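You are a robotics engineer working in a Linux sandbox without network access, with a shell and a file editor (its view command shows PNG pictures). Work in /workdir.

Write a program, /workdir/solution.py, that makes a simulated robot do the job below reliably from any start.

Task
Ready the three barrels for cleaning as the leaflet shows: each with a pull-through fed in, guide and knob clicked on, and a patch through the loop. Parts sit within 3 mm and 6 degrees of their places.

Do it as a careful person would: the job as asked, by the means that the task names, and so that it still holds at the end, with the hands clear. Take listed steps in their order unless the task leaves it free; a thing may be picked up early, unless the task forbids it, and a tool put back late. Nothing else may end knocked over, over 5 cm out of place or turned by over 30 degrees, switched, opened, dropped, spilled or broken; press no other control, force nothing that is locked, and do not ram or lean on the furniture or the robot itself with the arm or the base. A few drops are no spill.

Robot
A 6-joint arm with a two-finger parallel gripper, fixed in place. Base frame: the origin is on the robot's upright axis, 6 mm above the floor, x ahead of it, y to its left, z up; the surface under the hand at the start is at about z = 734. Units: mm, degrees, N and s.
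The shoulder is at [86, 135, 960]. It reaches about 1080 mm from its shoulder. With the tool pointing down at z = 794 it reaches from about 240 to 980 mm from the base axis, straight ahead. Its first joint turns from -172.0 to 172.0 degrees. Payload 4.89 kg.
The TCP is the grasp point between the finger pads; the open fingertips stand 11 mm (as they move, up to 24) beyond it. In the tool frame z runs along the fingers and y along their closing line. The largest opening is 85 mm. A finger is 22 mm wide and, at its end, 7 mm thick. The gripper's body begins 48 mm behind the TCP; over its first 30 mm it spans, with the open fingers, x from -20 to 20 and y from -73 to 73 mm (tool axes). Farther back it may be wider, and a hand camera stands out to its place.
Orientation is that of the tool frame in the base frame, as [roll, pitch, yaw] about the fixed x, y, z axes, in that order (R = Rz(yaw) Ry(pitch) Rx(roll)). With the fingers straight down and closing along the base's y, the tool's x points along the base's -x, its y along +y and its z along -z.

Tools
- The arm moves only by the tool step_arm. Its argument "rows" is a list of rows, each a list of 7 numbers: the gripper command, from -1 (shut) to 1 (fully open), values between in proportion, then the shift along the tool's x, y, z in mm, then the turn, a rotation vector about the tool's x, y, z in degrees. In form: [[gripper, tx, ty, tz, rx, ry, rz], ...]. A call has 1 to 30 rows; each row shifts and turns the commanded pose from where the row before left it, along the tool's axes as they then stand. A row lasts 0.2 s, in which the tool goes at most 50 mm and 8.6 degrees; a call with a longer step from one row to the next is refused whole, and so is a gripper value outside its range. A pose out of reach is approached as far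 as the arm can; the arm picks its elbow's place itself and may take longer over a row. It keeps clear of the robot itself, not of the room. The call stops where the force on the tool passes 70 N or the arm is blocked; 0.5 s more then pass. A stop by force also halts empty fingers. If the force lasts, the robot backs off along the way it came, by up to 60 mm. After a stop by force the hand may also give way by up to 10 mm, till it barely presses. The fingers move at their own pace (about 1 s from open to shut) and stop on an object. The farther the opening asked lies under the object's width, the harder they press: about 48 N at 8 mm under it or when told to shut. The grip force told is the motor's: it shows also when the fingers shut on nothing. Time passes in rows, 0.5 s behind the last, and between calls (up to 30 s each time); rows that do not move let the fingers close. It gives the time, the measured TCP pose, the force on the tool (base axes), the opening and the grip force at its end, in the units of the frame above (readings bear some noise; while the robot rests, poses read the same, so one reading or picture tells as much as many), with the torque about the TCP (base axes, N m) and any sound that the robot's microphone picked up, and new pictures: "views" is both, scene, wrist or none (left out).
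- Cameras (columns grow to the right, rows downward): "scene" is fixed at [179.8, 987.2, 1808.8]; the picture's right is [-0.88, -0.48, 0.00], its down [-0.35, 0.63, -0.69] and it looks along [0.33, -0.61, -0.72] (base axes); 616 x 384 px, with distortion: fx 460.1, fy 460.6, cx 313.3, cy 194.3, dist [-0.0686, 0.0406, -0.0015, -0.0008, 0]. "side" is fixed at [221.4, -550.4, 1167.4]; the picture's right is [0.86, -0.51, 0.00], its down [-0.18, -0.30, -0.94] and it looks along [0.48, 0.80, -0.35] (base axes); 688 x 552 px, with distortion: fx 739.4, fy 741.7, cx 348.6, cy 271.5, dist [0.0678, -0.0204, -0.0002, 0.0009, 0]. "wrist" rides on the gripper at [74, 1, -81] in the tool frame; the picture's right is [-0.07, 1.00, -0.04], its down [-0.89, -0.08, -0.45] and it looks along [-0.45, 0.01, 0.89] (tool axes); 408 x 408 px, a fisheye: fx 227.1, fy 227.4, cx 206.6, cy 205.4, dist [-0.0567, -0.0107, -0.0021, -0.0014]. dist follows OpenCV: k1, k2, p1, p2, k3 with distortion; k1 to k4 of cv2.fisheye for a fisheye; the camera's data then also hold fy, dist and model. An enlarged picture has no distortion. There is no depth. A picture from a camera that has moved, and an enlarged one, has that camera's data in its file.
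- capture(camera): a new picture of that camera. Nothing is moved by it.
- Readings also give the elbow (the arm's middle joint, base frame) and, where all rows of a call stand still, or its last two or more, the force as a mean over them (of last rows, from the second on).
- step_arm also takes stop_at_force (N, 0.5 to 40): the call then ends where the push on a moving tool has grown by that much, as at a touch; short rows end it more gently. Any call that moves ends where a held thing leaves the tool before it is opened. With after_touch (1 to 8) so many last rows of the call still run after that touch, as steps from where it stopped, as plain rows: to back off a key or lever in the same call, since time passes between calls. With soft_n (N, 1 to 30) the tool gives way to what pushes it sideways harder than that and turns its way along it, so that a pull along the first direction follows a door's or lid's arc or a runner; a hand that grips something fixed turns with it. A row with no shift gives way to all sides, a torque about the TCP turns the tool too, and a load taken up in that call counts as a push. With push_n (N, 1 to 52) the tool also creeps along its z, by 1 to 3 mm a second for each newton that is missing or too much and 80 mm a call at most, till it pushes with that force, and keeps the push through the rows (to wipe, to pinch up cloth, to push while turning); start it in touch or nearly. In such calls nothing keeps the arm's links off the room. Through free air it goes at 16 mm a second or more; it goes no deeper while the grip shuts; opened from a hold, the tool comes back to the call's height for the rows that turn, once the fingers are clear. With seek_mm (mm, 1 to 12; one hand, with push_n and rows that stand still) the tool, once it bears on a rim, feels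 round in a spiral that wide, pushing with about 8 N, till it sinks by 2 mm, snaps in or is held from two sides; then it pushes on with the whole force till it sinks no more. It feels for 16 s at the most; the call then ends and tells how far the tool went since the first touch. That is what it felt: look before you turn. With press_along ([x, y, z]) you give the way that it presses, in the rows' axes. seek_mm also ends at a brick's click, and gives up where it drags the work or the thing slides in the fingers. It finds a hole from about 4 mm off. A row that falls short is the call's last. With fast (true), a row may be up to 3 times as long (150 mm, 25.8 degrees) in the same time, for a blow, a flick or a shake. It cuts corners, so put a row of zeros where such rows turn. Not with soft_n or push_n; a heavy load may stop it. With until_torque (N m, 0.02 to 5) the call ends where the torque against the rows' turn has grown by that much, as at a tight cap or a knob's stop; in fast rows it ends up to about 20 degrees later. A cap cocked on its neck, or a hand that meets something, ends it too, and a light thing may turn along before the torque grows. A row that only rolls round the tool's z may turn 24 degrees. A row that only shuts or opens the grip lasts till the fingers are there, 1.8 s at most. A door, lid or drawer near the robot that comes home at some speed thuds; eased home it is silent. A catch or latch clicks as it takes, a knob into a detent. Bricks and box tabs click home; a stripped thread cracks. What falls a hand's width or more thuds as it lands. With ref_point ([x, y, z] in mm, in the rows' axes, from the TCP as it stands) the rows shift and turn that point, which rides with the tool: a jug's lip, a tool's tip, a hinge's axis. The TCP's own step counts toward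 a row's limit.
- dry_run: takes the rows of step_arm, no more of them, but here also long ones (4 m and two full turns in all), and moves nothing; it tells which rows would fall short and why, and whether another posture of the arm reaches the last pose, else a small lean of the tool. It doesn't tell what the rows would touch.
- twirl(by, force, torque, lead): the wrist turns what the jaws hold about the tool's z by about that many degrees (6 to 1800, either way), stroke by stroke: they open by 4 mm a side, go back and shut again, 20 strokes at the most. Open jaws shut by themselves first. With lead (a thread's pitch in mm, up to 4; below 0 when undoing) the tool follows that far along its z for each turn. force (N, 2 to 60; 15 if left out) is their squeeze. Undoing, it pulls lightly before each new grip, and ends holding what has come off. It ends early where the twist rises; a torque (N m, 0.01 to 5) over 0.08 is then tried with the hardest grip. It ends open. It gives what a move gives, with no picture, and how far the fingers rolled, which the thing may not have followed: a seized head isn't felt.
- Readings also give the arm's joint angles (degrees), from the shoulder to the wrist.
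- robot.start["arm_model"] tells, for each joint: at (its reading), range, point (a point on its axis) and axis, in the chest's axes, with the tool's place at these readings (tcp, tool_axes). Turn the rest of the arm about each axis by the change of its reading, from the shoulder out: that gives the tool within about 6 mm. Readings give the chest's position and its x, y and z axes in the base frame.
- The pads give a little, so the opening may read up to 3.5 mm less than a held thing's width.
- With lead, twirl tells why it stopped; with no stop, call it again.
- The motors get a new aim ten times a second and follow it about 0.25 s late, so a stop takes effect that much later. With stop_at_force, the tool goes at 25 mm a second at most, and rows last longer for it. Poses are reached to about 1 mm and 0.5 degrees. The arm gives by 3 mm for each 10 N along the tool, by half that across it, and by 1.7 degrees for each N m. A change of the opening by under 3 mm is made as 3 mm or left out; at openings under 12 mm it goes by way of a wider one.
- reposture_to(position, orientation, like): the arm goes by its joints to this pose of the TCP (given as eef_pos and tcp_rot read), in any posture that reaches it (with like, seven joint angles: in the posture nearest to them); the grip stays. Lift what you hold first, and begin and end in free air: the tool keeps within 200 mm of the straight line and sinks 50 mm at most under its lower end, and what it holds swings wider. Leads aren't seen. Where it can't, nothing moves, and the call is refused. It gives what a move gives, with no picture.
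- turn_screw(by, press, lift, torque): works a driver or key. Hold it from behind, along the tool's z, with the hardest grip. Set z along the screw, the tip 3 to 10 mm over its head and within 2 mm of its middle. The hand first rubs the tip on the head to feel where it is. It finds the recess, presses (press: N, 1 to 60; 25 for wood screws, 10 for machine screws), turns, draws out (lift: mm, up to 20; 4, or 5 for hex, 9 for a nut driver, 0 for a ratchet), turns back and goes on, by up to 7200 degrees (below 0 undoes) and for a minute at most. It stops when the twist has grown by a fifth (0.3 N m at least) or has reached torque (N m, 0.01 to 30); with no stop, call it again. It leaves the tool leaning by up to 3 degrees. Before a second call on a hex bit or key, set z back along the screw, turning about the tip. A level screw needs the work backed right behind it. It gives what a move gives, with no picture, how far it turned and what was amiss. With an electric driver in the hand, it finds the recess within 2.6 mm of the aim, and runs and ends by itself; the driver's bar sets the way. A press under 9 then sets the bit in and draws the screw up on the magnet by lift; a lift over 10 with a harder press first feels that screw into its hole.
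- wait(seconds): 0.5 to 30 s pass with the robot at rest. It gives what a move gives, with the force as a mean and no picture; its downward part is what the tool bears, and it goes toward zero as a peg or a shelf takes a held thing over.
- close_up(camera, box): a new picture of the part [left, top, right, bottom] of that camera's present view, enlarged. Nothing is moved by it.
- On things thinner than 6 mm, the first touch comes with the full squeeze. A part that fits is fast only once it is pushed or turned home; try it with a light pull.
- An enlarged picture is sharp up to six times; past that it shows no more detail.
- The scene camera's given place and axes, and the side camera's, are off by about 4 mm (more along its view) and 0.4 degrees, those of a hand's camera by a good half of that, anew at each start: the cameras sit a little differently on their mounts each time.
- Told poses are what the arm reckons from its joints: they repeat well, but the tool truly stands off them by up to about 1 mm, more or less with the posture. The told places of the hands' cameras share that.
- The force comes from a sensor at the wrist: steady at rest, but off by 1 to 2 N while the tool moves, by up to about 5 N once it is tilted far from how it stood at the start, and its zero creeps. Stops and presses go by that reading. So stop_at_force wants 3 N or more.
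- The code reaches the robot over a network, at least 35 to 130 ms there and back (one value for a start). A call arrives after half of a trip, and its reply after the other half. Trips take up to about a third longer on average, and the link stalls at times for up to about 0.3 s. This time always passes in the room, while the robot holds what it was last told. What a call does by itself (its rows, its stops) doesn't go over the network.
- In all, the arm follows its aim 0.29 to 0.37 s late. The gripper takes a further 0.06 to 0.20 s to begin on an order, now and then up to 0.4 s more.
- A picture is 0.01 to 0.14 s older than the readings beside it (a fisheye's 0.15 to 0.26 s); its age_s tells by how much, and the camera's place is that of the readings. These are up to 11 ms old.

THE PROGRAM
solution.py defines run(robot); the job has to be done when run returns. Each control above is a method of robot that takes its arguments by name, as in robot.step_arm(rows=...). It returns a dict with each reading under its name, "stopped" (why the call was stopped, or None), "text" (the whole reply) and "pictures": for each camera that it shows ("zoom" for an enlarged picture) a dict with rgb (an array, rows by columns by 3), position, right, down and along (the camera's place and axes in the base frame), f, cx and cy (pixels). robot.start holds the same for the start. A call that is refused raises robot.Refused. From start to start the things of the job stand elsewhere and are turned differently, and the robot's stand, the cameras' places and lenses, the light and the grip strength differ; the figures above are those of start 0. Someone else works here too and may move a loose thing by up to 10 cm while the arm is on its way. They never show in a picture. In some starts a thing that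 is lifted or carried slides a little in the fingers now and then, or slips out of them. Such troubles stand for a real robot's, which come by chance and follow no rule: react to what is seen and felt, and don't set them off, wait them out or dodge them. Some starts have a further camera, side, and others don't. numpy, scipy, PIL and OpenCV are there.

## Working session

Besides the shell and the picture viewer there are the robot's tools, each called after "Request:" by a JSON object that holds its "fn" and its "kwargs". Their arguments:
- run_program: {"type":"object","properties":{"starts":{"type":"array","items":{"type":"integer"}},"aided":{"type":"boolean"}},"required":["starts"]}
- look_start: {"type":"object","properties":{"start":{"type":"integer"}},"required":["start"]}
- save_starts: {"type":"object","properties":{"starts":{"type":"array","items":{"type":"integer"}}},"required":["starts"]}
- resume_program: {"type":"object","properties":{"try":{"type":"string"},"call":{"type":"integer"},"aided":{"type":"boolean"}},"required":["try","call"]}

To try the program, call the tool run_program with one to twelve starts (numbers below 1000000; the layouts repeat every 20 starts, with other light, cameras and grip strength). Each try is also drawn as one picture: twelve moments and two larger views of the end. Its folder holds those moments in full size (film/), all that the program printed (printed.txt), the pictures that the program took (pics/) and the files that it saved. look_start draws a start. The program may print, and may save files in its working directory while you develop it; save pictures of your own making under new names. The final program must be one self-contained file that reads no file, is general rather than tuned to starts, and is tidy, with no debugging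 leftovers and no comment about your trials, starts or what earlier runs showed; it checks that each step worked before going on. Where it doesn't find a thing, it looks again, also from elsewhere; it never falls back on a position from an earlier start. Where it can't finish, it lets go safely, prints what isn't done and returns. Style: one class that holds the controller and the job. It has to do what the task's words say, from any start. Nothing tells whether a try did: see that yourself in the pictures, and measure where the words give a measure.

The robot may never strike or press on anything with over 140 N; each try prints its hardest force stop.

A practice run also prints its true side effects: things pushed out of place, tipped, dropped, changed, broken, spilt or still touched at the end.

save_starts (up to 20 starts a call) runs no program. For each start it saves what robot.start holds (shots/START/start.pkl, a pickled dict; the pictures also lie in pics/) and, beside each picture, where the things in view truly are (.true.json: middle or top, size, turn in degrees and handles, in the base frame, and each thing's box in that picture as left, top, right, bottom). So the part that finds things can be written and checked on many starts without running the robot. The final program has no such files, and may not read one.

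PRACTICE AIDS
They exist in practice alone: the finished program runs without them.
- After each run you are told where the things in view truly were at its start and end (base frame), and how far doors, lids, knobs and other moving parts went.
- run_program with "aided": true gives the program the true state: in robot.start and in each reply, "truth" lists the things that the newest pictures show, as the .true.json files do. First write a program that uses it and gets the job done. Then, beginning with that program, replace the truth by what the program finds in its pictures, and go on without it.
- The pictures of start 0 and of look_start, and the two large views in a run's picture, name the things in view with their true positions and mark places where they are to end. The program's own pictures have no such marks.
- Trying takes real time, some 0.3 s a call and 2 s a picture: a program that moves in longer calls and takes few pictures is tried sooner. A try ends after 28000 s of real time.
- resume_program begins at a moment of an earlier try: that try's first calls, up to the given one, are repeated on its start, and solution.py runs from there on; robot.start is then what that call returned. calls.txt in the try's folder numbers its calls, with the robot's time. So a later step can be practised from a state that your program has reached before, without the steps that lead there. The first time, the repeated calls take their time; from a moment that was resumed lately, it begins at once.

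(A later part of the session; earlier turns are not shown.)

```bash
cd /workdir && cat dev.py x.py src/d_arm.py
```

```text
# ================================================================ development harness
import pickle, time, traceback, os
np.set_printoptions(precision=1, suppress=True, linewidth=200)
NAMES={'stand':'cleaning stand','barrel':'pistol barrel','pull-through':'pull-through','guide':'bore guide','knob':'pull knob','patch':'rolled patch'}
LOG=open('log.txt','w'); MOV=open('moves.txt','w'); DEV=Record(calls=0,pics=0,truth=None,n=0,clock=0,fits=[],cands=[],rev=[],drop=None)
def log(*a):
    print('%3d %4.0f'%(DEV.calls,DEV.clock),*a,file=LOG,flush=True)
class Spy:
    def __init__(s,r): s.r=r; s.start=r.start; s.Refused=r.Refused
    def __getattr__(s,n):
        def f(**k):
            o=getattr(s.r,n)(**k); DEV.calls+=1; DEV.clock=o.get('clock',DEV.clock); DEV.last=o
            if o.get('truth'): DEV.truth=o['truth']
            if n=='close_up': DEV.pics+=1
            if 'joint angles' in o:
                T=pose(o['eef_pos'],Rotation.from_euler('xyz',o['tcp_rot'],degrees=True).as_matrix()); a=arm_state(T); j=o['joint angles']
                if abs(a.roll-j[-1])>3 or abs(a.swivel-j[0])>3: log('   IK?',j,a)
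            if 'eef_pos' in o: print(DEV.calls,o['eef_pos'],o['tcp_rot'],'F',o.get('mean force',o['force']),'M',o['moment'],'w',o['grip_width'],o['grip_force'],len(k.get('rows',[])),k.get('stop_at_force',''),file=MOV,flush=True)
            if o.get('stopped'): log('   STOP',o['stopped'][:60],'of',len(k.get('rows',[])),o['force'])
            for l in o['text'].split('\n'):
                if 'heard' in l or 'short' in l: log('   ',l[:150],o['force'])
            return o
        return f
_view_of=view_of
def view_of(picture,camera,blockers):
    v=_view_of(picture,camera,blockers); v.rgb=picture['rgb']; return v
_fit=fit
def fit(sightings,spread):
    q,m=_fit(sightings,spread); DEV.fits.append((m,sightings(q))); return q,m
def sheet(name,pairs):
    ims=[]
    for part,v in pairs:
        im=v.rgb.copy(); p,t=visible_edges(part,v)
        for u in np.rint(project(v,apply(frame_of(part),p))).astype(int): im[u[1],u[0]]=(255,0,255)
        ims.append(cv2.resize(im,(408,408)))
    DEV.n+=1; f='d%03d_%s'%(DEV.n,name)
    if ims: cv2.imwrite(f+'.png',np.hstack(ims)[...,::-1])
    lite=lambda t:(t.kind,t.pose,t.scale)
    pickle.dump([(lite(p),dict(rgb=cv2.imencode('.png',v.rgb)[1],f=v.f,cx=v.centre[0],cy=v.centre[1]),v.camera,[lite(b)+(2*b.shape.solids[b.kind=='hand'].frame[1,3]-7.5,) for b in v.blockers if b.name is not p.name]) for p,v in pairs],open(f+'.pkl','wb'))
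    return f
def err(p):
    T=[t for t in DEV.truth or [] if t['name']==NAMES[p.kind]]
    if not T: return ''
    c=apply(frame_of(p),{'barrel':(0,0,-5),'pull-through':(18,0,0),'stand':(0,0,24.5)}.get(p.kind,(0,0,0)))
    return 'err %s'%min((c-t['centre'] for t in T),key=norm)
def short(P): return '%s %s'%(P[:3,3],turn_vector(P[:3,:3]))
class Dev(Job):
    def find_stand(s):
        r=super().find_stand(); log('stand',short(s.stand.pose),'%.3f %.2f'%(s.stand.scale,s.stand.match)); return r
    def calibrate(s):
        DEV.fits=[]; m=s.mount
        try: super().calibrate()
        finally: log('calib',short(s.stand.pose),'%.3f'%s.scale,'%.2f %.2f'%(DEV.fits[0][0],max(f[0] for f in DEV.fits[1:])),short(inv(m)@s.mount),err(s.stand),sheet('cal',DEV.fits[0][1]+max(DEV.fits[1:],key=lambda f:f[0])[1]))
    def take_stock(s,kinds,*a,**k):
        super().take_stock(kinds,*a,**k)
        for kind in kinds: log('stock',kind,*['%s %.2f'%(p.pose[:3,3],p.match) for p in s.loose if p.kind==kind])
    def inspect(s,part,*a,**k):
        DEV.fits=[]; r=super().inspect(part,*a,**k); m,pr=max(DEV.fits,key=lambda f:f[0]); p=r or (pr[0][0] if pr else part)
        log('inspect',part.kind,p.pose[:3,3],'%.2f/%d'%(r.match if r else -m,len(DEV.fits)),'by',short(inv(part.pose)@p.pose),err(p),sheet('ins',pr)); return r
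    def follow_stand(s,lane,x):
        DEV.fits=[]; P=s.stand.pose; r=super().follow_stand(lane,x)
        log(' lane',r,*['%.2f'%f[0] for f in DEV.fits],short(inv(P)@s.stand.pose),*(['barrel',(inv(s.goal('barrel',lane))@s.placed['barrel',lane].pose)[:2,3]] if ('barrel',lane) in s.placed else []),sheet('lane',sum((f[1] for f in DEV.fits[-2:]),[]))); return r
    def see_rod(s,lane,low,*a):
        DEV.fits=[]; r=super().see_rod(lane,low,*a); m,pr=max(DEV.fits,key=lambda f:f[0]); E=s.error_of(ROD,lane)
        log(' tip' if low<0 else ' loop',r,'%.2f'%m,E[:3,3],'roll %.0f'%roll_of(E),err(s.placed[ROD,lane]),'knob %s'%(inv(s.goal('knob',lane))@s.carried(s.tool).pose)[:3,3] if s.held else '',sheet('rod',pr)); return r
    def see_neck(s,lane):
        r=super().see_neck(lane); v,p,b=DEV.neck; im=v.rgb.copy(); cv2.drawMarker(im,tuple(np.rint(project(v,p)).astype(int).tolist()),(255,0,255),0,9); DEV.n+=1; f='d%03d_neck'%DEV.n; cv2.imwrite(f+'.png',im[...,::-1])
        log(' neck %.1f'%r,err(s.placed[ROD,lane]),'knob %s'%(inv(s.goal('knob',lane))@s.carried(s.tool).pose)[:3,3] if s.held else '',(b[::20]*10).round().astype(int),f); return r
    def see_knob(s,lane):
        r=super().see_knob(lane); log(' knob depth %.1f'%r,'%.2f'%s.placed['knob',lane].match,short(s.error_of('knob',lane))); return r
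    def review(s):
        DEV.rev=[]; n=len(s.done); super().review(); log('REVIEW',n,'->',len(s.done),*['%d/%.1f'%(100*a,b) for a,b in DEV.rev])
    def lay_open(s,part): log(' lay_open'); return super().lay_open(part)
    def pick_by_ends(s,part): r=super().pick_by_ends(part); log(' by ends',r); return r
    def report(s,m): log('MISHAP',m); print(DEV.calls,m)
    def confirm(s,kind,lane):
        super().confirm(kind,lane); log('AT',kind,lane,short(s.error_of(kind,lane)))
    def see_held(s,in_hand,*a):
        DEV.fits=[]; r=in_hand; sl=None
        try: r,sl=super().see_held(in_hand,*a); return r,sl
        finally: log(' held',*['%.2f'%f[0] for f in DEV.fits],'SLID' if sl and a[0]>1 else '','w',s.width,(r-in_hand)[:3,3],turn_vector(r[:3,:3]@in_hand[:3,:3].T),err(s.carried(s.tool)),sheet('held',DEV.fits[0][1]))
    def plan_grasp(s,part,goal):
        t=time.process_time(); g=super().plan_grasp(part,goal)
        if g is None: log(' no grasp for roll %.0f -> %.0f  %.1fs'%(roll_of(part.pose),roll_of(goal),time.process_time()-t)); return g
        r=part.pose@g.on_part; log(' grasp',(inv(r)@part.pose)[:3,3],'tilt %.0f j6 %.0f room %.1f open %.0f back %.1f roll %.0f -> %.0f  %.1fs'%(tilt_of(r),arm_state(r).roll,s.room(r,g.opening),g.opening,g.back,roll_of(part.pose),roll_of(goal),time.process_time()-t)); return g
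    def install(s,kind,lane):
        log('=====',kind,lane)
        lite=lambda t:(t.kind,t.pose,t.scale)
        pickle.dump(dict(mount=s.mount,white=s.white,opening=s.opening,lens=s.lens,stand=lite(s.stand),loose=[lite(p) for p in s.loose],placed={k:lite(p) for k,p in s.placed.items()},done=s.done,clearing=s.clearing),open('state%d.pkl'%DEV.calls,'wb'))
        return super().install(kind,lane)
def resumed(robot,path):
    S=pickle.load(open('/workdir/runs/'+path,'rb')); r=Spy(robot); r.start=dict(r.start); r.start['pictures']={'wrist':S['lens']}
    if 'eef_pos' not in r.start: r.start.update({k:v for k,v in r.wait(seconds=0.5).items() if k!='pictures'})
    s=Dev(r); s.mount,s.white,s.opening=S['mount'],S['white'],S['opening']
    s.stand=thing(*S['stand']); s.loose=[changed(thing(*p),match=.8) for p in S['loose']]; s.placed={k:thing(*p) for k,p in S['placed'].items()}
    s.done=S.get('done',set(s.placed)); c=S.get('clearing'); s.clearing=c if isinstance(c,list) else [] if c is None else [c]
    return s
def truth(s,*kinds):
    s.robot.capture(camera='scene')
    return [np.array([*t['centre'],t['turn'] if 'turn' in t else 0]) for k in kinds for t in DEV.truth if t['name']==NAMES[k]]
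def main(robot):
    s=Dev(Spy(robot)); s.run(); final(s)
def final(s):
    T=[t for c in ('scene','wrist') for t in s.robot.capture(camera=c).get('truth') or []]; pickle.dump((T,s.scale),open('final.pkl','wb'))
def run(robot):
    t=time.time()
    try: main(robot)
    except Exception as e: log(traceback.format_exc()); print('EXC',repr(e))
    print('calls',DEV.calls,'pics',DEV.pics,'real %.0f cpu %.0f'%(time.time()-t,time.process_time()))
class Clumsy(Dev):
    """Practice only: lets go of a lifted part now and then."""
    def pick(s,*a,**k):
        super().pick(*a,**k); s.fresh=True
    def travel(s,goal,opening=None):
        if s.held and getattr(s,'fresh',0):
            s.fresh=False
            if RNG.random()<0.4 and s.drops[s.held.kind]<2:
                s.drops[s.held.kind]+=1
                up=s.lifted(s.tool)
                if RNG.random()<0.5: s.move(shifted(s.tool,(up-s.tool)[:3,3]*RNG.random()))
                else:
                    P=path(up,s.lifted(goal),40); s.move(up,P[RNG.integers(len(P))])
                o=s.opening; s.set_fingers(s.width+14); s.set_fingers(o)
                raise Mishap('INJECTED '+s.held.kind)
        super().travel(goal,opening)
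    def report(s,m): log('MISHAP',m)
def main(robot):
    global RNG
    RNG=np.random.default_rng(int(robot.start['pictures']['wrist']['rgb'].sum()))
    s=Clumsy(Spy(robot)); s.drops=Counter(); s.run(); final(s)


# ---------------------------------------------------------------- the arm and its grasps

SHOULDER = np.array([60, 0, 960])
DOWN = np.diag([1.0, -1, -1])


def arm_state(tool):
    """How far the arm is stretched at that tool pose, and the angles of its first and last joint."""
    wrist = tool[:3, 3] - 242 * tool[:3, 2] - SHOULDER
    swivel = heading_of(wrist) - np.degrees(np.arcsin(134 / max(norm(wrist[:2]), 134)))
    bend = unit(np.cross(heading(swivel + 90), tool[:3, 2]))
    forearm = wrist + 100 * bend
    roll = np.degrees(np.arctan2(np.cross(bend, tool[:3, 0]) @ tool[:3, 2], bend @ tool[:3, 0]))
    return Record(stretch=np.hypot(forearm @ heading(swivel), forearm[2]), swivel=swivel, roll=roll)


def reachable(tool):
    state = arm_state(tool)
    return 250 < state.stretch < 803 and abs(state.roll) < 167


def within_reach(tool, pivot):
    """The pose, leant towards the robot and twisted about the pivot as little as it takes to reach it."""
    across = unit(np.cross(pivot - SHOULDER, Z))
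    for lean in range(0, 50, 3):
        for twist in (0, 16, -16):
            candidate = swung(swung(tool, Z * twist, pivot), across * lean, pivot)
            if reachable(candidate):
                return candidate
    raise Mishap('a place is out of reach')


def workable(tool):
    """Whether the arm reaches the pose, and can come and go there."""
    return all(reachable(shifted(tool, by)) for by in (0 * Z, 70 * Z, 20 * tool[:3, 0], -20 * tool[:3, 0]))


def about_axis(axis, tool):
    """A tool pose given in the frame axis, rolled about that frame's x as little as it takes to reach it."""
    for degrees in sorted(range(-44, 45, 4), key=abs):
        if workable(rolled(axis, degrees) @ tool):
            return rolled(axis, degrees) @ tool
    raise Mishap('a place on the stand is out of reach')


def lean_and_yaw(tool):
    lean = unit(np.cross(tool[:3, 2], Z)) * angle(-Z, tool[:3, 2])
    return lean, heading_of(turn(-lean) @ tool[:3, 0])


def path(start, goal, step):
    """Poses along the straight way to the goal, turning the way round that the wrist allows."""
    (lean, yaw), (end_lean, end_yaw) = lean_and_yaw(start), lean_and_yaw(goal)
    before, after = arm_state(start), arm_state(goal)
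    by_joints = after.swivel - after.roll - before.swivel + before.roll
    sweep = by_joints + (end_yaw - yaw - by_joints + 180) % 360 - 180
    way = goal[:3, 3] - start[:3, 3]
    count = int(max(norm(way) / step, (abs(sweep) + norm(end_lean - lean)) / 8)) + 1
    return [pose(start[:3, 3] + t * way, turn(lean + t * (end_lean - lean)) @ turn(Z * (yaw + t * sweep)) @ DOWN)
            for t in np.arange(1, count + 1) / count]


def rolled(frame, degrees):
    return frame @ pose(axes=turn(X * degrees))


def roll_of(frame):
    return np.degrees(np.arctan2(frame[2, 1], frame[2, 2]))


def tilt_of(tools):
    return np.degrees(np.arccos(np.clip(-tools[..., 2, 2], -1, 1)))


def points_of(part):
    return apply(frame_of(part), part.shape.edges[:, :3])


def centred(in_hand, grip):
    """A part's pose in the tool's frame once the pads have closed on the point grip of its axis."""
    axis, point = in_hand[:3, 0], apply(in_hand, X * grip)
    return shifted(swung(in_hand, np.degrees(np.cross(axis, unit(axis * (1, 0, 1)))), point), -Y * point[1])


ROLLS = np.array([rolled(np.eye(4), degrees) for degrees in range(0, 360, 4)])
PITCHES = (0, 10, -10, 20, -20, 35, -35, 45, -45, 55, -55, 80, -80, 90, -90)
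```

```bash
cd /workdir && cat src/a_geom.py src/c_search.py
```

```text
"""Ready three barrels for cleaning: barrels, guides, pull-throughs, knobs, patches, in the leaflet's order.

Poses are 4x4 matrices in the base frame (mm). Every part has its axis along its own x. Shapes are given at
their nominal size; the kit's true scale is measured on the stand. Things are found by colour and outline in the
wrist camera's pictures, and then placed exactly by fitting the edges of their shapes.
"""
from collections import Counter
from functools import cache
from itertools import cycle, product
from types import SimpleNamespace as Record

import cv2
import numpy as np
from scipy.spatial.transform import Rotation

X, Y, Z = np.eye(3)
inv, norm = np.linalg.inv, np.linalg.norm


# ---------------------------------------------------------------- poses

def pose(position=(0, 0, 0), axes=np.eye(3)):
    result = np.eye(4)
    result[:3, :3], result[:3, 3] = axes, position
    return result


def turn(vector):
    """The rotation matrix of a rotation vector in degrees."""
    return Rotation.from_rotvec(vector, degrees=True).as_matrix()


def turn_vector(axes):
    return Rotation.from_matrix(axes).as_rotvec(degrees=True)


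def apply(frame, points):
    return np.asarray(points, float) @ frame[:3, :3].T + frame[:3, 3]


def shifted(frame, by):
    return pose(frame[:3, 3] + by, frame[:3, :3])


def swung(frame, vector, pivot):
    """The frame, turned about a point."""
    rotation = turn(vector)
    return pose(pivot + rotation @ (frame[:3, 3] - pivot), rotation @ frame[:3, :3])


def unit(v):
    return v / np.maximum(norm(v, axis=-1, keepdims=True), 1e-9)


def heading(degrees):
    return turn(Z * degrees)[:, 0]


def heading_of(v):
    return np.degrees(np.arctan2(v[1], v[0]))


def angle(a, b):
    return np.degrees(np.arctan2(norm(np.cross(a, b)), np.dot(a, b)))


def axes_along(x, up=Z):
    """Axes with the given x, whose z is as near to up as it can be."""
    x = unit(np.asarray(x, float))
    y = np.cross(up, x)
    y = unit(y if norm(y) > 1e-3 else np.cross(X, x))
    return np.column_stack([x, y, np.cross(x, y)])


# ---------------------------------------------------------------- shapes

def box(low, high, frame=np.eye(4)):
    low, high = np.minimum(low, high), np.maximum(low, high)
    return Record(frame=frame @ pose((low + high) / 2), half=(high - low) / 2, outer=None)


def turned(outer, inner=None, frame=np.eye(4)):
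    """A solid of revolution about x, from (x, radius) points of its outside and of its hole."""
    return Record(frame=frame, outer=np.array(outer, float), inner=None if inner is None else np.array(inner, float))


def wire(a, b, radius):
    a, b = np.array(a, float), np.array(b, float)
    return turned([(0, radius), (norm(b - a), radius)], frame=pose(a, axes_along(b - a)))


def distance_to(solids, points):
    """About how far the points are outside the solids; below zero inside."""
    nearest = np.full(points.shape[:-1], np.inf)
    for solid in solids:
        local = (points - solid.frame[:3, 3]) @ solid.frame[:3, :3]
        if solid.outer is None:
            gap = (np.abs(local) - solid.half).max(-1)
        else:
            x, radius = local[..., 0], np.hypot(local[..., 1], local[..., 2])
            ends = np.maximum(solid.outer[0, 0] - x, x - solid.outer[-1, 0])
            gap = np.maximum(radius - np.interp(x, *solid.outer.T), ends)
            if solid.inner is not None:
                gap = np.maximum(gap, np.interp(x, *solid.inner.T, left=-99, right=-99) - radius)
        nearest = np.minimum(nearest, gap)
    return nearest


def edges_of(solid, spacing):
    """Rows of point, tangent and signed radius. A radius marks the outline of a cylinder about that point."""
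    def spread(low, high, least=3, most=24):
        count = int(np.clip((high - low) / spacing, least, most))
        return low + (np.arange(count) + 0.5) * (high - low) / count

    rows = []
    if solid.outer is None:
        for k, along in enumerate((X, Y, Z)):
            for signs in ((0, 1, 1), (0, 1, -1), (0, -1, 1), (0, -1, -1)):
                corner = solid.half * np.roll(signs, k)
                rows += [[*(corner + t * along), *along, 0] for t in spread(-solid.half[k], solid.half[k])]
    else:
        for (x0, r0), (x1, r1) in zip(solid.outer, solid.outer[1:]):
            if r0 == r1:
                rows += [[x, 0, 0, *X, r] for x in spread(x0, x1) for r in (r0, -r0)]
        for x, r in [*solid.outer, *([] if solid.inner is None else solid.inner)]:
            if r > 1.5:
                for a in spread(0, 2 * np.pi * r, 16, 48) / r:
                    rows.append([x, r * np.cos(a), r * np.sin(a), 0, -np.sin(a), np.cos(a), 0])
    rows = np.array(rows)
    return np.column_stack([apply(solid.frame, rows[:, :3]), rows[:, 3:6] @ solid.frame[:3, :3].T, rows[:, 6]])


def shape(solids, spacing=1.5):
    edges = np.vstack([edges_of(solid, spacing) for solid in solids])
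    return Record(solids=solids, edges=edges, low=edges[:, :3].min(0) - 1, high=edges[:, :3].max(0) + 1)


LANES = (52.9, 0, -52.9)
PLATE_TOP = 12
MUZZLE_X, FORK_X, POCKET_X, BREECH_X, FUNNEL_X, CUP_X = -117.1, -86, 46.5, 82.9, 100.7, 149.5
TIP_X, NECK_X, CRIMP_X, LOOP_X, END_X = -138, -118, 118, 138, 173.2
KNOB_HALF, KNOB_DEPTH = 16.5, 14
UPRIGHT = axes_along(Z)
LOOP = [(138, 0.8), (150, 7.2), (160, 9.6), (168, 7.6), (172.4, 2.6)]
LOOP = [(x, y, 0) for x, y in LOOP] + [(x, -y, 0) for x, y in LOOP[::-1]]
POCKETS = [box((POCKET_X - 20.1, y - 14, PLATE_TOP), (POCKET_X + 20.1, y + 14, 36.1)) for y in LANES]
FORKS = [box((FORK_X - 7.2, y - 12.8, PLATE_TOP), (FORK_X + 7.2, y + 12.8, 48.9)) for y in LANES]
CUPS = [turned([(PLATE_TOP, 9.1), (32.7, 9.1)], [(30.6, 5.4), (32.7, 7.4)], pose((CUP_X, y, 0), UPRIGHT)) for y in LANES]
FERRULE, CRIMP = turned([(-138, 1), (-137, 2), (-118, 2)]), turned([(118, 2.25), (138, 2.25)])
SHAPES = {
    'stand': shape([box((-173, -73, 0), (173, 73, PLATE_TOP)), *POCKETS, *FORKS, *CUPS], 3),
    'barrel': shape([turned([(-100, 7), (100, 7)]), box((47.3, -10.2, -20), (79.9, 10.2, 10.1))]),
    'guide': shape([turned([(-14.4, 11.25), (14.4, 11.25)],
                           [(-14.4, 8.75), (-12.85, 7.2), (-3.4, 7.2), (-3.3, 3), (14.4, 9.4)])]),
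    'pull-through': shape([FERRULE, wire(-118 * X, -94 * X, 1.5), wire(-94 * X, 118 * X, 1.5), CRIMP,
                           *[wire(a, b, 0.8) for a, b in zip(LOOP, LOOP[1:])]]),
    'knob': shape([turned([(-16.3, 8.1), (-13.25, 11.2), (16.3, 11.2)], [(13.15, 2.2), (16.3, 5.4)])]),
    'patch': shape([turned([(-25.8, 4.47), (25.8, 4.47)])]),
}


def thing(kind, where, scale=1, form=None):
    """A shape at a pose. Its name stays with every changed copy of it.

    A loose part also bears the line of sight on which it was found, its rank in the order of picking, and the spots
    at which the fingertips have failed to get it.
    """
    return Record(name=object(), kind=kind, shape=form or SHAPES[kind], pose=where, scale=scale,
                  sight=Z, rank=0, bad_spots=())


def changed(record, **fields):
    return Record(**{**vars(record), **fields})


def cropped(part, keep):
    """The part with only those of its edges that are marked."""
    return changed(part, shape=changed(part.shape, edges=part.shape.edges[keep]))


def frame_of(part):
    return part.pose @ np.diag([part.scale] * 3 + [1])


def clearance(things, points, limit=30):
    """How far each point is from the nearest of the things, up to the limit."""
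    nearest = np.full(points.shape[:-1], float(limit))
    for other in things:
        local = apply(inv(frame_of(other)), points)
        near = ((local > other.shape.low - limit) & (local < other.shape.high + limit)).all(-1)
        if near.any():
            nearest[near] = np.minimum(nearest[near], distance_to(other.shape.solids, local[near]) * other.scale)
    return nearest


def fingertip(opening):
    """How far the fingertips stand beyond the TCP; the fingers swing on links."""
    return -32.95 + np.sqrt(57.15 ** 2 - (opening / 2 - 4.9) ** 2)


@cache
def hand_shape(opening):
    """The camera and the two fingers with their links."""
    tip, half = fingertip(opening), opening / 2
    solids = [box((58, -25, -122), (108, 25, -78))]
    for s in (1, -1):
        solids += [box((-11, s * half, tip - 37.5), (11, s * (half + 7.5), tip)),
                   box((-8, s * (half + 7), tip - 45), (8, s * (half + 15), tip - 5)),
                   box((-18, s * half, -78), (18, s * (half + 16), tip - 39)),
                   box((-14, s * half, -100), (14, s * (half * 0.2 + 65), tip - 47))]
    return shape(solids, 4)


def hand(tool, opening):
    return thing('hand', tool, form=hand_shape(round(opening)))


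def fingertips(tool, opening):
    return apply(tool, [(0, s * (opening / 2 + 4), fingertip(opening)) for s in (1, -1)])


def pads(tool, opening):
    """The bright sides of the finger pads, as a mark by which the camera sees where the tool is."""
    tip, half = fingertip(opening), opening / 2
    sides = [box((10.99, s * (half + 1.55), tip - 35.8), (11, s * (half + 6.7), tip - 2)) for s in (1, -1)]
    return thing('pads', tool, form=shape(sides, 2))


# ---------------------------------------------------------------- searching

def greenness(r, g, b):
    return np.clip(np.log(g / r), 0, 0.5)


def darkness(r, g, b):
    return -np.log(r)


def matt_darkness(r, g, b):
    """Darkness with narrow highlights filled in."""
    return cv2.morphologyEx(np.nan_to_num(darkness(r, g, b)), cv2.MORPH_CLOSE, np.ones((5, 5))) + 0 * r


def whiteness(r, g, b):
    return np.log(np.minimum(r, b))


def yellowness(r, g, b):
    """How much more yellow a colour is than the wooden racks, which make up most of what is yellowish."""
    yellow = 0.4 * (np.minimum(r, 1.4 * g) + g) - b
    wood = np.percentile(yellow[yellow > 5], 60) if (yellow > 5).any() else 0
    return np.log(np.maximum(yellow - min(wood, 45), 0) + 30)


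def blueness(r, g, b):
    return np.clip(np.log(b / np.maximum(r, 0.9 * g)) - 0.03, 0, 0.1) * (g > 0.8 * np.nanmedian(g))


# For each kind: what makes it stand out, then each length and width that it may have from above, with its height.
LOOKS = {
    'stand': (greenness, (346, 146, 12)),
    'barrel': (matt_darkness, (200, 14, 29)),
    'pull-through': (darkness, (236, 4, 23)),
    'guide': (whiteness, (31, 22, 20)),
    'knob': (yellowness, (33, 22, 20)),
    'patch': (blueness, (14, 14, 36), (52, 9, 8)),
}
# How a part may come to lie: the height of its middle over the table, and its roll, pitch and yaw.
POSTURES = {
    'barrel': [(height, roll, 0, 0) for height in (12, 21, 29) for roll in (0, 45, -45, 90, -90, 180)],
    'pull-through': [(height, roll, 0, 0) for height in (3, 12, 22, 30) for roll in (20, -20)],
    'guide': [(11, 0, 0, 0), (21, 0, 0, 0), (15, 0, 90, 0), (25, 0, 90, 0)],
    'knob': [(11, 0, 0, 0), (21, 0, 0, 0), (16, 0, 90, 0), (26, 0, 90, 0)],
    'patch': [(26, 0, 90, 0), (35, 0, 90, 0)] + [(height, 0, pitch, yaw) for yaw in range(0, 360, 45)
                                                 for height, pitch in ((8, 0), (18, 25), (30, 65))],
}
CELL = 1.5


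def plan_view(views, points):
    """The tone at each of a grid of points, from the nearest view that shows it, and where that was taken from."""
    tone, eyes = np.full(points.shape, np.nan, np.float32), np.full(points.shape, 1e6)
    for view in views:
        pixels, eye = project(view, points), view.camera[:3, 3]
        better = within(view, pixels, 1) & (norm(points - eye, axis=2) < norm(points - eyes, axis=2))
        tone[better], eyes[better] = sample(view.tone, pixels)[better], eye
    return tone, eyes


def bars(image, length, width):
    """For each cell: how well a bar of that size (in cells) stands out there from all its sides, and its heading."""
    rows, columns = image.shape
    length, width, rim = int(length) | 1, int(width) | 1, int(np.clip(width / 4, 3, 7)) | 1
    best, headings = np.zeros_like(image), np.zeros_like(image)
    for degrees in np.arange(0, 180, min(30 * np.clip(width, 7, 35) / length, 10)):
        rotation = turn(Z * -degrees)[:2, :2]
        size = np.abs(rotation) @ (columns, rows)
        warp = np.column_stack([rotation, (size - rotation @ (columns, rows)) / 2])
        level = cv2.warpAffine(image, warp, size.astype(int), borderValue=np.nan)
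        unseen = np.isnan(level)
        inside = cv2.blur(np.where(unseen, np.float32(-50), level), (length, width))
        level[unseen] = 50
        side, end = cv2.blur(level, (length, rim)), cv2.blur(level, (max(rim, length // 12) | 1, width))
        beside, beyond = (width + rim) // 2, (length + max(rim, length // 12)) // 2 + 1
        sides = inside - np.maximum(np.roll(side, beside, 0), np.roll(side, -beside, 0))
        ends = inside - np.maximum(np.roll(end, beyond, 1), np.roll(end, -beyond, 1))
        score = np.cbrt(np.maximum(sides, 0) ** 2 * np.maximum(ends, 0))
        score = cv2.warpAffine(score, warp, (columns, rows), flags=cv2.WARP_INVERSE_MAP | cv2.INTER_LINEAR)
        headings[score > best] = degrees
        best = np.maximum(best, score)
    return best, headings


def search(kind, views, white, low, high, table, scale, count, taken=None):
    """Rough poses of what looks like that kind between the corners low and high, the likeliest first.

    taken(point, sight) tells whether what shows along that line of sight is accounted for already.
    """
    feature, *sizes = LOOKS[kind]
    x, y = np.meshgrid(np.arange(low[0], high[0], CELL), np.arange(low[1], high[1], CELL))
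    found = []
    for length, width, height in sizes:
        points = np.dstack([x, y, np.full(x.shape, table + height)])
        tone, eyes = plan_view(views, points)
        colours = np.exp(tone - white).astype(np.float32)
        score, headings = bars(feature(*np.moveaxis(colours, 2, 0)), length * scale / CELL, width * scale / CELL)
        scores = []
        while len(scores) < count and score.max() > 0.3 * max(scores, default=0):
            cell = np.unravel_index(score.argmax(), score.shape)
            sight = (eyes[cell] - points[cell]) / (eyes[cell] - points[cell])[2]
            if not (taken and taken(points[cell], sight)):
                scores.append(score.max())
                axes = UPRIGHT if length == width else turn(Z * headings[cell])
                found.append(changed(thing(kind, pose(points[cell], axes), scale), score=scores[-1], sight=sight))
            spent = (np.array(cell[::-1], float), (1.7 * length / CELL, (width + 12) / CELL), float(headings[cell]))
            cv2.fillConvexPoly(score, cv2.boxPoints(spent).astype(np.int32), 0)
    return sorted(found, key=lambda rough: -rough.score)[:count]


def either_way(part):
    """The part as it is, and end for end if that looks other."""
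    return [part] + [changed(part, pose=part.pose @ pose(axes=turn(Z * 180)))] * (part.kind != 'patch')


def postures(part, table):
    """The ways in which a fallen part may lie on the line of sight along which it shows."""
    middle, ways = part.pose[:3, 3], []
    for height, roll, pitch, yaw in POSTURES[part.kind]:
        axes = turn(Z * (heading_of(part.pose[:3, 0]) + yaw)) @ turn(Y * -pitch) @ turn(X * roll)
        ways += either_way(changed(part, pose=pose(middle + part.sight * (table + height - middle[2]), axes)))
    return ways


def lookalikes(part):
    """The poses that share many edges with that of the part: upside down, along its own axis, and end for end."""
    upside_down = swung(np.eye(4), X * 180, (part.shape.low + part.shape.high) / 2)
    changes = [upside_down] + [pose(X * x) for x in range(-40, 41, 10) if abs(x) < part.shape.high[0]]
    return [way for change in changes for way in either_way(changed(part, pose=part.pose @ change))]


def showing(views, part):
    axis = apply(frame_of(part), np.linspace(part.shape.low * X, part.shape.high * X, 5))
    return [view for view in views if within(view, project(view, axis), 10).sum() >= 2]


def best_whole_fit(guesses, views, *doubt):
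    """The best fit, where edges that lie outside all the views count as not matched."""
    parts = [fitted(guess, views, *doubt) for guess in guesses]
    for part in parts:
        part.match *= np.any([within(view, project(view, points_of(part))) for view in views], axis=0).mean()
    return max(parts, key=lambda part: part.match)
```

```bash
cd /workdir && for n in 80 83 84; do echo "#### $n"; grep -E "MISHAP|REVIEW|=====|Trace|Error" runs/047_start$n/log.txt | cut -c1-130 | awk '{ $2=""; print }' | head -70; done
```

```text
#### 80
29  ===== barrel 52.9
63  ===== barrel 0
82  MISHAP INJECTED barrel
92  REVIEW 1 -> 1 89/0.2
92  ===== barrel 0
111  MISHAP INJECTED barrel
121  REVIEW 1 -> 1 89/0.3
121  ===== barrel 0
188  MISHAP the barrel is not in the fingers
196  ===== barrel 0
230  MISHAP the barrel is not in the fingers
247  REVIEW 1 -> 1 89/0.6
247  ===== barrel 0
317  MISHAP the barrel does not go into its pocket
325  ===== barrel -52.9
395  MISHAP the barrel does not go into its pocket
403  ===== barrel -52.9
460  MISHAP the barrel is not in the fingers
468  ===== barrel -52.9
515  MISHAP the barrel is not in the fingers
523  ===== barrel -52.9
592  MISHAP the barrel does not go into its pocket
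609  REVIEW 1 -> 1 89/0.7
609  ===== barrel -52.9
677  MISHAP the barrel does not go into its pocket
685  ===== barrel 0
755  MISHAP the barrel does not go into its pocket
763  ===== barrel 0
833  MISHAP the barrel does not go into its pocket
841  ===== barrel 0
913  MISHAP the barrel does not go into its pocket
930  REVIEW 1 -> 1 90/0.5
930  ===== barrel 0
995  MISHAP the barrel does not go into its pocket
1003  ===== barrel 0
1071  MISHAP the barrel does not go into its pocket
1079  ===== barrel -52.9
1116  ===== barrel 0
1238  MISHAP no barrel is to be seen
1239  ===== guide 52.9
1268  ===== guide -52.9
1299  ===== pull-through 52.9
1320  MISHAP INJECTED pull-through
1330  REVIEW 4 -> 4 80/0.2 91/0.7 83/0.4 83/0.9
1330  ===== pull-through 52.9
1416  ===== pull-through -52.9
1497  ===== knob 52.9
1513  MISHAP INJECTED knob
1515  ===== knob 52.9
1574  ===== knob -52.9
1590  MISHAP INJECTED knob
1592  ===== knob -52.9
1674  ===== patch 52.9
1693  MISHAP INJECTED patch
1695  ===== patch 52.9
1728  ===== patch -52.9
1775  REVIEW 10 -> 10 82/0.3 90/0.1 82/0.6 83/0.7 81/0.8 72/0.7 85/0.7 69/0.2 74/0.9 76/0.5
#### 83
29  ===== barrel 52.9
65  ===== barrel 0
101  ===== barrel -52.9
139  ===== guide 52.9
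170  ===== guide 0
186  MISHAP INJECTED guide
196  REVIEW 4 -> 4 80/0.4 84/0.7 88/0.5 77/0.4
196  ===== guide 0
228  MISHAP the guide lies where it cannot be gripped
229  ===== guide 0
245  MISHAP INJECTED guide
247  ===== guide 0
286  REVIEW 5 -> 5 80/0.7 86/0.4 89/0.6 83/0.5 77/0.4
286  ===== guide -52.9
290  MISHAP the guide lies where it cannot be gripped
291  ===== guide -52.9
295  MISHAP the guide lies where it cannot be gripped
296  ===== guide -52.9
300  MISHAP the guide lies where it cannot be gripped
301  ===== guide -52.9
305  MISHAP the guide lies where it cannot be gripped
314  REVIEW 5 -> 5 79/0.8 84/0.5 89/0.8 83/0.3 81/0.3
314  ===== guide -52.9
318  MISHAP the guide lies where it cannot be gripped
319  ===== guide -52.9
323  MISHAP the guide lies where it cannot be gripped
324  ===== guide -52.9
328  MISHAP the guide lies where it cannot be gripped
329  ===== guide -52.9
333  MISHAP the guide lies where it cannot be gripped
342  REVIEW 5 -> 5 78/0.5 85/0.2 89/0.2 82/0.7 80/0.7
342  ===== guide -52.9
346  MISHAP the guide lies where it cannot be gripped
347  ===== guide -52.9
351  MISHAP the guide lies where it cannot be gripped
352  ===== guide -52.9
356  MISHAP the guide lies where it cannot be gripped
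357  ===== guide -52.9
361  MISHAP the guide lies where it cannot be gripped
370  REVIEW 5 -> 5 79/0.6 84/0.1 89/0.6 78/0.4 80/0.4
370  ===== guide -52.9
374  MISHAP the guide lies where it cannot be gripped
375  ===== guide -52.9
379  MISHAP the guide lies where it cannot be gripped
380  ===== pull-through 52.9
437  ===== pull-through 0
458  MISHAP INJECTED pull-through
468  REVIEW 6 -> 6 78/0.5 84/0.1 89/0.2 83/0.5 79/0.8 82/0.7
468  ===== pull-through 0
550  ===== knob 52.9
566  MISHAP INJECTED knob
568  ===== knob 52.9
609  MISHAP INJECTED knob
611  ===== knob 52.9
667  MISHAP the tip does not go into the knob
675  ===== knob 52.9
692  MISHAP the knob lies where it cannot be gripped
701  REVIEW 7 -> 7 81/0.4 84/0.3 89/0.5 79/0.4 74/1.4 78/0.4 63/0.2
701  ===== knob 52.9
759  ===== knob 0
816  ===== patch 52.9
849  ===== patch 0
888  REVIEW 11 -> 11 82/0.7 83/0.4 87/0.5 80/0.3 78/1.1 74/0.4 67/0.7 88/0.5 82/0.9 66/0.8 81/0.5
#### 84
29  ===== barrel 52.9
48  MISHAP INJECTED barrel
50  ===== barrel 52.9
88  ===== barrel 0
124  ===== barrel -52.9
160  ===== guide 52.9
190  ===== guide 0
218  ===== guide -52.9
248  ===== pull-through 52.9
269  MISHAP INJECTED pull-through
271  ===== pull-through 52.9
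304  MISHAP the pull-through does not go into the bore
312  ===== pull-through 52.9
334  MISHAP INJECTED pull-through
336  ===== pull-through 52.9
414  REVIEW 7 -> 7 76/0.5 83/0.1 89/0.2 82/0.4 85/0.8 83/1.1 84/1.2
414  ===== pull-through 0
470  ===== pull-through -52.9
526  ===== knob 52.9
584  ===== knob 0
641  ===== knob -52.9
699  ===== patch 52.9
716  MISHAP INJECTED patch
718  ===== patch 52.9
733  MISHAP stopped in row 3: the held thing left the tool; the commanded pose is now the measured one
734  ===== patch 52.9
768  ===== patch 0
787  MISHAP INJECTED patch
789  ===== patch 0
824  ===== patch -52.9
835  MISHAP the fingers met something on their way
836  ===== patch -52.9
847  MISHAP the fingers met something on their way
848  ===== patch -52.9
860  MISHAP the fingers met something on their way
861  ===== patch -52.9
874  MISHAP the fingers met something on their way
884  REVIEW 14 -> 14 77/0.7 83/0.1 90/0.2 83/1.2 83/1.0 82/1.0 74/0.4 73/0.4 72/0.5 87/0.3 74/0.3 83/0.2 81/0.6 83/0.9
884  ===== patch -52.9
895  MISHAP the fingers met something on their way
896  ===== patch -52.9
914  MISHAP stopped in row 1: the held thing left the tool; the commanded pose is now the measured one
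916  ===== patch -52.9
989  MISHAP the patch is not in the fingers
997  ===== patch -52.9
1003  MISHAP stopped in row 3: the held thing left the tool; the commanded pose is now the measured one
1012  REVIEW 14 -> 12 78/0.6 83/0.5 89/0.6 80/0.6 84/1.3 82/1.3 28/1.0 71/0.4 71/0.4 87/0.2 76/0.5 82/3.8 82/0.7 83/1.0
1012  ===== pull-through -52.9
1017  MISHAP stopped in row 3: the held thing left the tool; the commanded pose is now the measured one
1018  ===== pull-through -52.9
1023  MISHAP stopped in row 3: the held thing left the tool; the commanded pose is now the measured one
1024  ===== pull-through -52.9
1029  MISHAP stopped in row 3: the held thing left the tool; the commanded pose is now the measured one
1039  REVIEW 12 -> 12 77/0.9 84/0.2 89/0.1 83/1.2 85/0.9 79/0.9 72/0.4 71/0.7 85/0.5 73/0.4 80/0.8 83/1.0
1039  ===== pull-through -52.9
1044  MISHAP stopped in row 3: the held thing left the tool; the commanded pose is now the measured one
1045  ===== pull-through -52.9
1050  MISHAP stopped in row 3: the held thing left the tool; the commanded pose is now the measured one
1051  ===== pull-through -52.9
1057  MISHAP stopped in row 3: the held thing left the tool; the commanded pose is now the measured one
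1058  ===== pull-through -52.9
1063  MISHAP stopped in row 3: the held thing left the tool; the commanded pose is now the measured one
1072  REVIEW 12 -> 12 77/0.8 82/0.3 89/0.5 83/0.9 84/1.3 81/1.4 71/0.6 69/1.0 85/0.2 78/0.1 82/0.2 81/0.5
1072  ===== pull-through -52.9
1077  MISHAP stopped in row 3: the held thing left the tool; the commanded pose is now the measured one
1078  ===== pull-through -52.9
1083  MISHAP stopped in row 3: the held thing left the tool; the commanded pose is now the measured one
1084  ===== pull-through -52.9
1089  MISHAP stopped in row 3: the held thing left the tool; the commanded pose is now the measured one
1090  ===== pull-through -52.9
```

```bash
cd /workdir && awk '$1>=824 && $1<=1018' runs/047_start84/log.txt | cut -c1-170 | head -90
```

```text
824 1342 inspect patch [877.2  57.2 780. ] 0.81/1 by [-0.6  0.5  0.1] [-0.  -0.  -0.1] err [ 0.2  0.2 -1. ] d168_ins
824 1342 AT patch 0 [-0.6  0.5  0.1] [-0.  -0.  -0.1]
824 1342 ===== patch -52.9
826 1346  lane True 0.63 0.33 0.40 0.00 [-0.2  0.4  0. ] [ 0.  0. -0.] barrel [1.2 0.4] d169_lane
827 1346  loop True 0.67 [ 0.1 -1.   0.9] roll -24 err [ 0.5 -0.4  0.1]  d170_rod
831 1355 inspect patch [723.2 -88.2 747.7] 0.80/33 by [-5.1  0.1  0.9] [ 0.5  1.4 -0.1] err [ 0.2 -0.2 -0.3] d171_ins
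831 1355  grasp [-12.7   0.   27.1] tilt 23 j6 -14 room 10.0 open 20 back 0.0 roll 0 -> 0  0.0s
834 1365    STOP stopped in row 11: the force on the tool changed by as much  of 11 [-1.9, 2.1, 0.1]
835 1366 MISHAP the fingers met something on their way
836 1368 ===== patch -52.9
839 1374  lane True 0.64 0.32 0.39 0.00 [ 0.  -0.2  0. ] [0. 0. 0.] barrel [1.2 0.4] d172_lane
840 1374  loop True 0.68 [ 0.1 -1.   0.9] roll -24 err [ 0.3 -0.4  0.1]  d173_rod
844 1383 inspect patch [724.5 -89.4 747.1] 0.81/1 by [-1.5  1.  -0.3] [-0.   1.3  0.7] err [ 0.5 -0.4  0.1] d174_ins
844 1383  grasp [-12.7   0.   27.1] tilt 24 j6 -16 room 10.0 open 20 back 0.0 roll -0 -> 0  0.2s
844 1383  lay_open
846 1390    STOP stopped in row 10: the force on the tool changed by as much  of 10 [-1.0, 0.3, 1.2]
847 1391 MISHAP the fingers met something on their way
848 1392 ===== patch -52.9
851 1401  lane True 0.64 0.31 0.41 0.00 [-0.1 -0.1  0. ] [0. 0. 0.] barrel [1.2 0.4] d175_lane
852 1401  loop True 0.67 [-0.  -0.9  0.9] roll -24 err [ 0.3 -0.2  0. ]  d176_rod
856 1410 inspect patch [724.8 -89.4 747. ] 0.80/1 by [-0.3 -0.1  0. ] [-0.   0.2  0. ] err [-0.2 -0.4  0. ] d177_ins
856 1410  grasp [ 8.9  0.  42. ] tilt 50 j6 149 room 10.0 open 20 back 11.0 roll -0 -> 0  0.2s
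859 1421    STOP stopped in row 13: the force on the tool changed by as much  of 13 [-3.0, 3.0, 4.4]
860 1422 MISHAP the fingers met something on their way
861 1424 ===== patch -52.9
865 1436  lane True 0.61 0.33 0.40 0.00 [0.  0.2 0. ] [ 0.  0. -0.] barrel [1.2 0.4] d178_lane
866 1436  loop True 0.68 [ 0.  -1.1  1. ] roll -24 err [ 0.3 -0.3  0.1]  d179_rod
870 1445 inspect patch [743.6 -91.8 746.7] 0.75/33 by [-18.7   0.6   3.1] [  -1.1    4.4 -171.3] err [ 0.6  0.2 -0.3] d180_ins
870 1445  grasp [-12.7  -0.   27.1] tilt 25 j6 -25 room 10.0 open 20 back 0.0 roll 1 -> 0  0.0s
873 1455    STOP stopped in row 12: the force on the tool changed by as much  of 12 [-2.3, 2.1, 0.9]
874 1457 MISHAP the fingers met something on their way
878 1463  lane True 0.79 0.39 0.52 0.84 [0.  0.2 0. ] [ 0.   0.  -0.1] barrel [-0.3 -0.1] d181_lane
884 1469 REVIEW 14 -> 14 77/0.7 83/0.1 90/0.2 83/1.2 83/1.0 82/1.0 74/0.4 73/0.4 72/0.5 87/0.3 74/0.3 83/0.2 81/0.6 83/0.9
884 1469 ===== patch -52.9
886 1475  lane True 0.63 0.31 0.38 0.00 [-0.1 -0.1  0. ] [0. 0. 0.] barrel [1.2 0.4] d182_lane
887 1475  loop True 0.67 [ 0.1 -1.   0.9] roll -24 err [ 0.5 -0.2  0.1]  d183_rod
891 1484 inspect patch [747.1 -91.4 747.3] 0.73/1 by [-3.3 -0.3  1.3] [0.  0.6 4. ] err [ 0.1 -0.4  0.3] d184_ins
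891 1484  grasp [-12.7   0.   27.5] tilt 26 j6 -29 room 10.0 open 20 back 0.4 roll 1 -> 0  0.2s
894 1493    STOP stopped in row 11: the force on the tool changed by as much  of 11 [-1.6, 1.9, 2.4]
895 1494 MISHAP the fingers met something on their way
896 1496 ===== patch -52.9
899 1502  lane True 0.63 0.33 0.40 0.00 [-0.1 -0.2  0. ] [0.  0.  0.1] barrel [1.2 0.4] d185_lane
900 1502  loop True 0.68 [ 0.1 -1.1  1. ] roll -24 err [ 0.2 -0.3  0.1]  d186_rod
908 1519 inspect patch [751.8 -91.4 743.5] 0.58/66 by [-5.1  0.6 -3. ] [ -12.5    0.1 -172.5] err [ 0.8 -0.4  0.5] d187_ins
908 1519  grasp [ 8.9  0.  50.1] tilt 55 j6 150 room 10.0 open 20 back 19.1 roll -0 -> 0  0.1s
908 1519  lay_open
914 1541    STOP stopped in row 1: the held thing left the tool; the commande of 3 [-0.9, 0.6, 6.0]
914 1541 MISHAP stopped in row 1: the held thing left the tool; the commanded pose is now the measured one
916 1546 ===== patch -52.9
919 1554  lane True 0.64 0.30 0.43 0.00 [0.3 0.2 0. ] [ 0.   0.  -0.1] barrel [1.2 0.4] d188_lane
920 1554  loop True 0.68 [ 0.1 -1.   0.3] roll -23 err [ 0.5 -0.4 -0.6]  d189_rod
928 1572 inspect patch [764.7 -83.9 743.5] 0.62/66 by [-14.4  -4.1   0.2] [ 0.1  1.5 22.1] err [-0.3  0.1  0.5] d190_ins
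928 1572  grasp [12.7  0.  36. ] tilt 35 j6 -39 room 10.0 open 20 back 8.9 roll 0 -> 0  0.0s
941 1595  held 0.76  w 6.8 [ 0.   0.3 -0.2] [-0.5  0.   0.6] err [ 0.  -0.3  0.3] d191_held
945 1602  lane True 0.65 0.37 0.35 0.57 [-0.8  0.4  0. ] [0.  0.  0.2] barrel [-0.2  0.4] d192_lane
947 1604  held 0.84  w 6.8 [ 0.1 -0.2 -0. ] [ 0.   0.7 -0. ] err [-0.5 -0.7  0. ] d193_held
949 1606  held 0.82 SLID w 6.8 [ 0.9 -0.2 -0.8] [ 0.1  4.  -0.1] err [0.5 0.1 0. ] d194_held
951 1610    STOP stopped in row 10: the force on the tool changed by as much  of 12 [-2.6, 1.3, -0.8]
952 1610  held 0.47 SLID w 6.8 [ 0.5 -0.  -1.8] [-0.   0.   0.1] err [-0.2 -2.9 -1.1] d195_held
954 1612  held 0.50  w 6.8 [-0.5  0.7  0.4] [-0.5 -2.6  0.7] err [-2.  -3.9 -0.5] d196_held
956 1616    STOP stopped in row 11: the force on the tool changed by as much  of 12 [-2.5, 1.4, -1.0]
957 1616  held 0.51 SLID w 7.1 [-0.1  0.  -1.7] [-0.1 -0.   0.2] err [-1.4 -3.8 -2. ] d197_held
959 1618  held 0.47  w 7.1 [ 0.1  0.5 -0.3] [-0.2  1.2  0.4] err [-2.6 -4.6 -1.1] d198_held
963 1624    STOP stopped in row 11: the force on the tool changed by as much  of 12 [-2.8, 1.5, 0.6]
964 1624  held 0.45 SLID w 7.1 [-0.5 -0.2 -0.6] [ 0.3  0.  -0.6] err [-2.  -4.7 -2. ] d199_held
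966 1626  held 0.47  w 7.1 [-0.7  0.2  0.9] [-0.3 -2.8  0.5] err [-2.4 -5.5 -1.2] d200_held
970 1633    STOP stopped in row 11: the force on the tool changed by as much  of 12 [-2.5, 1.2, -1.2]
971 1633  held 0.45 SLID w 7.1 [-0.7 -0.5 -1.2] [ 0.2 -0.  -0.4] err [-2.2 -5.4 -2.6] d201_held
973 1634  held 0.46  w 7.1 [0.1 0.  0. ] [ 0.1  1.  -0.1] err [-2.2 -6.  -1.6] d202_held
977 1641    STOP stopped in row 10: the force on the tool changed by as much  of 12 [-3.0, 1.7, 0.0]
978 1641  held 0.45  w 7.1 [ 0.3  0.3 -0.5] [-0.1  0.   0.1] err [-1.9 -6.8 -1.9] d203_held
980 1643  held 0.55  w 7.1 [-0.2  0.4 -0.1] [-0.2 -0.6  0.3] err [-2.5 -5.9 -2.3] d204_held
982 1647    STOP stopped in row 11: the force on the tool changed by as much  of 12 [-2.8, 1.6, -1.5]
983 1647  held 0.51  w 7.8 [-0.3  0.4 -0.6] [-0.1  0.   0.2] err [-1.5 -6.8 -2.2] d205_held
985 1649  held 0.47  w 7.8 [ 0.7 -0.4 -1.3] [ 0.3  2.9 -0.6] err [-1.8 -6.9 -2.2] d206_held
989 1655  held 0.37  w 7.8 [0. 0. 0.] [0. 0. 0.] err [-3.  -7.5 -2.6] d207_held
989 1655 MISHAP the patch is not in the fingers
994 1667    STOP stopped in row 4: the force on the tool changed by as much a of 8 [0.0, -2.0, 2.2]
997 1671 ===== patch -52.9
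1000 1677  lane True 0.62 0.37 0.40 0.00 [ 0.5 -0.5  0. ] [ 0.   0.  -0.2] barrel [-0.2  0.4] d208_lane
1001 1677  loop True 0.47 [-3.8 -0.2 -0.1] roll 17 err [ 1.5 -3.8 -1. ]  d209_rod
1002 1682    STOP stopped in row 11: the force on the tool changed by as much  of 11 [-1.0, 1.4, 2.6]
1003 1684    STOP stopped in row 3: the held thing left the tool; the commande of 3 [-1.0, 0.5, 0.0]
1003 1684 MISHAP stopped in row 3: the held thing left the tool; the commanded pose is now the measured one
1006 1689  lane True 0.83 0.42 0.58 0.85 [0.5 0.1 0. ] [ 0.   0.  -0.2] barrel [-0.4  0.1] d210_lane
1012 1695 REVIEW 14 -> 12 78/0.6 83/0.5 89/0.6 80/0.6 84/1.3 82/1.3 28/1.0 71/0.4 71/0.4 87/0.2 76/0.5 82/3.8 82/0.7 83/1.0
1012 1695 ===== pull-through -52.9
1014 1701  lane True 0.64 0.43 0.42 0.00 [-0.2  0.   0. ] [0.  0.  0.1] barrel [-0.2  0.4] d211_lane
1015 1701  loop True 0.63 [-7.4 -2.  -0.5] roll 20 err [-0.6 -0.7 -1.4]  d212_rod
1016 1706    STOP stopped in row 11: the force on the tool changed by as much  of 11 [-1.1, 1.5, 2.7]
```

```bash
cd /workdir && R=runs/047_start84; python mont.py 2 816 $R/d171_ins.png $R/d190_ins.png >/dev/null 2>&1; cat mont.py; awk '$1>=831 && $1<=836' $R/moves.txt
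```

```text
import sys,glob,numpy as np,cv2,os
from PIL import Image
def mont(files,out,cols=4,size=408):
    t=[]
    for f in files:
        im=np.array(Image.open(f).convert('RGB')); h,w=im.shape[:2]; k=size/max(h,w)
        im=cv2.resize(im,(round(w*k),round(h*k)),interpolation=cv2.INTER_AREA if k<1 else cv2.INTER_CUBIC); 
        cv2.putText(im,os.path.basename(f)[:-4],(3,14),0,0.5,(255,255,0),1); t.append(im)
    H=max(i.shape[0] for i in t)
    t=[np.pad(i,((0,H-i.shape[0]),(0,size-i.shape[1]),(0,0))) for i in t]
    while len(t)%cols: t.append(np.zeros_like(t[0]))
    Image.fromarray(np.vstack([np.hstack(t[i:i+cols]) for i in range(0,len(t),cols)])).save(out)
if __name__=='__main__':
    mont(sys.argv[3:],'/workdir/v/m.png',int(sys.argv[1]),int(sys.argv[2]))
832 [676.4, -82.8, 844.1] [-180.0, 22.9, 173.5] F [-1.75, 2.01, 0.47] M [-0.27, -0.24, -0.12] w 19.5 0.1 15 
834 [694.6, -86.0, 785.1] [-180.0, 22.9, 173.5] F [-1.9, 2.1, 0.1] M [-0.25, -0.24, -0.14] w 19.5 0.1 11 8
835 [683.0, -83.1, 808.5] [-180.0, 22.9, 174.0] F [-1.4, 1.3, -0.1] M [-0.14, -0.19, -0.11] w 19.5 0.0 2 
836 [683.1, -83.0, 808.5] [-180.0, 22.9, 174.0] F [-1.61, 1.33, -0.25] M [-0.13, -0.23, -0.1] w 19.5 0.0 3 
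```

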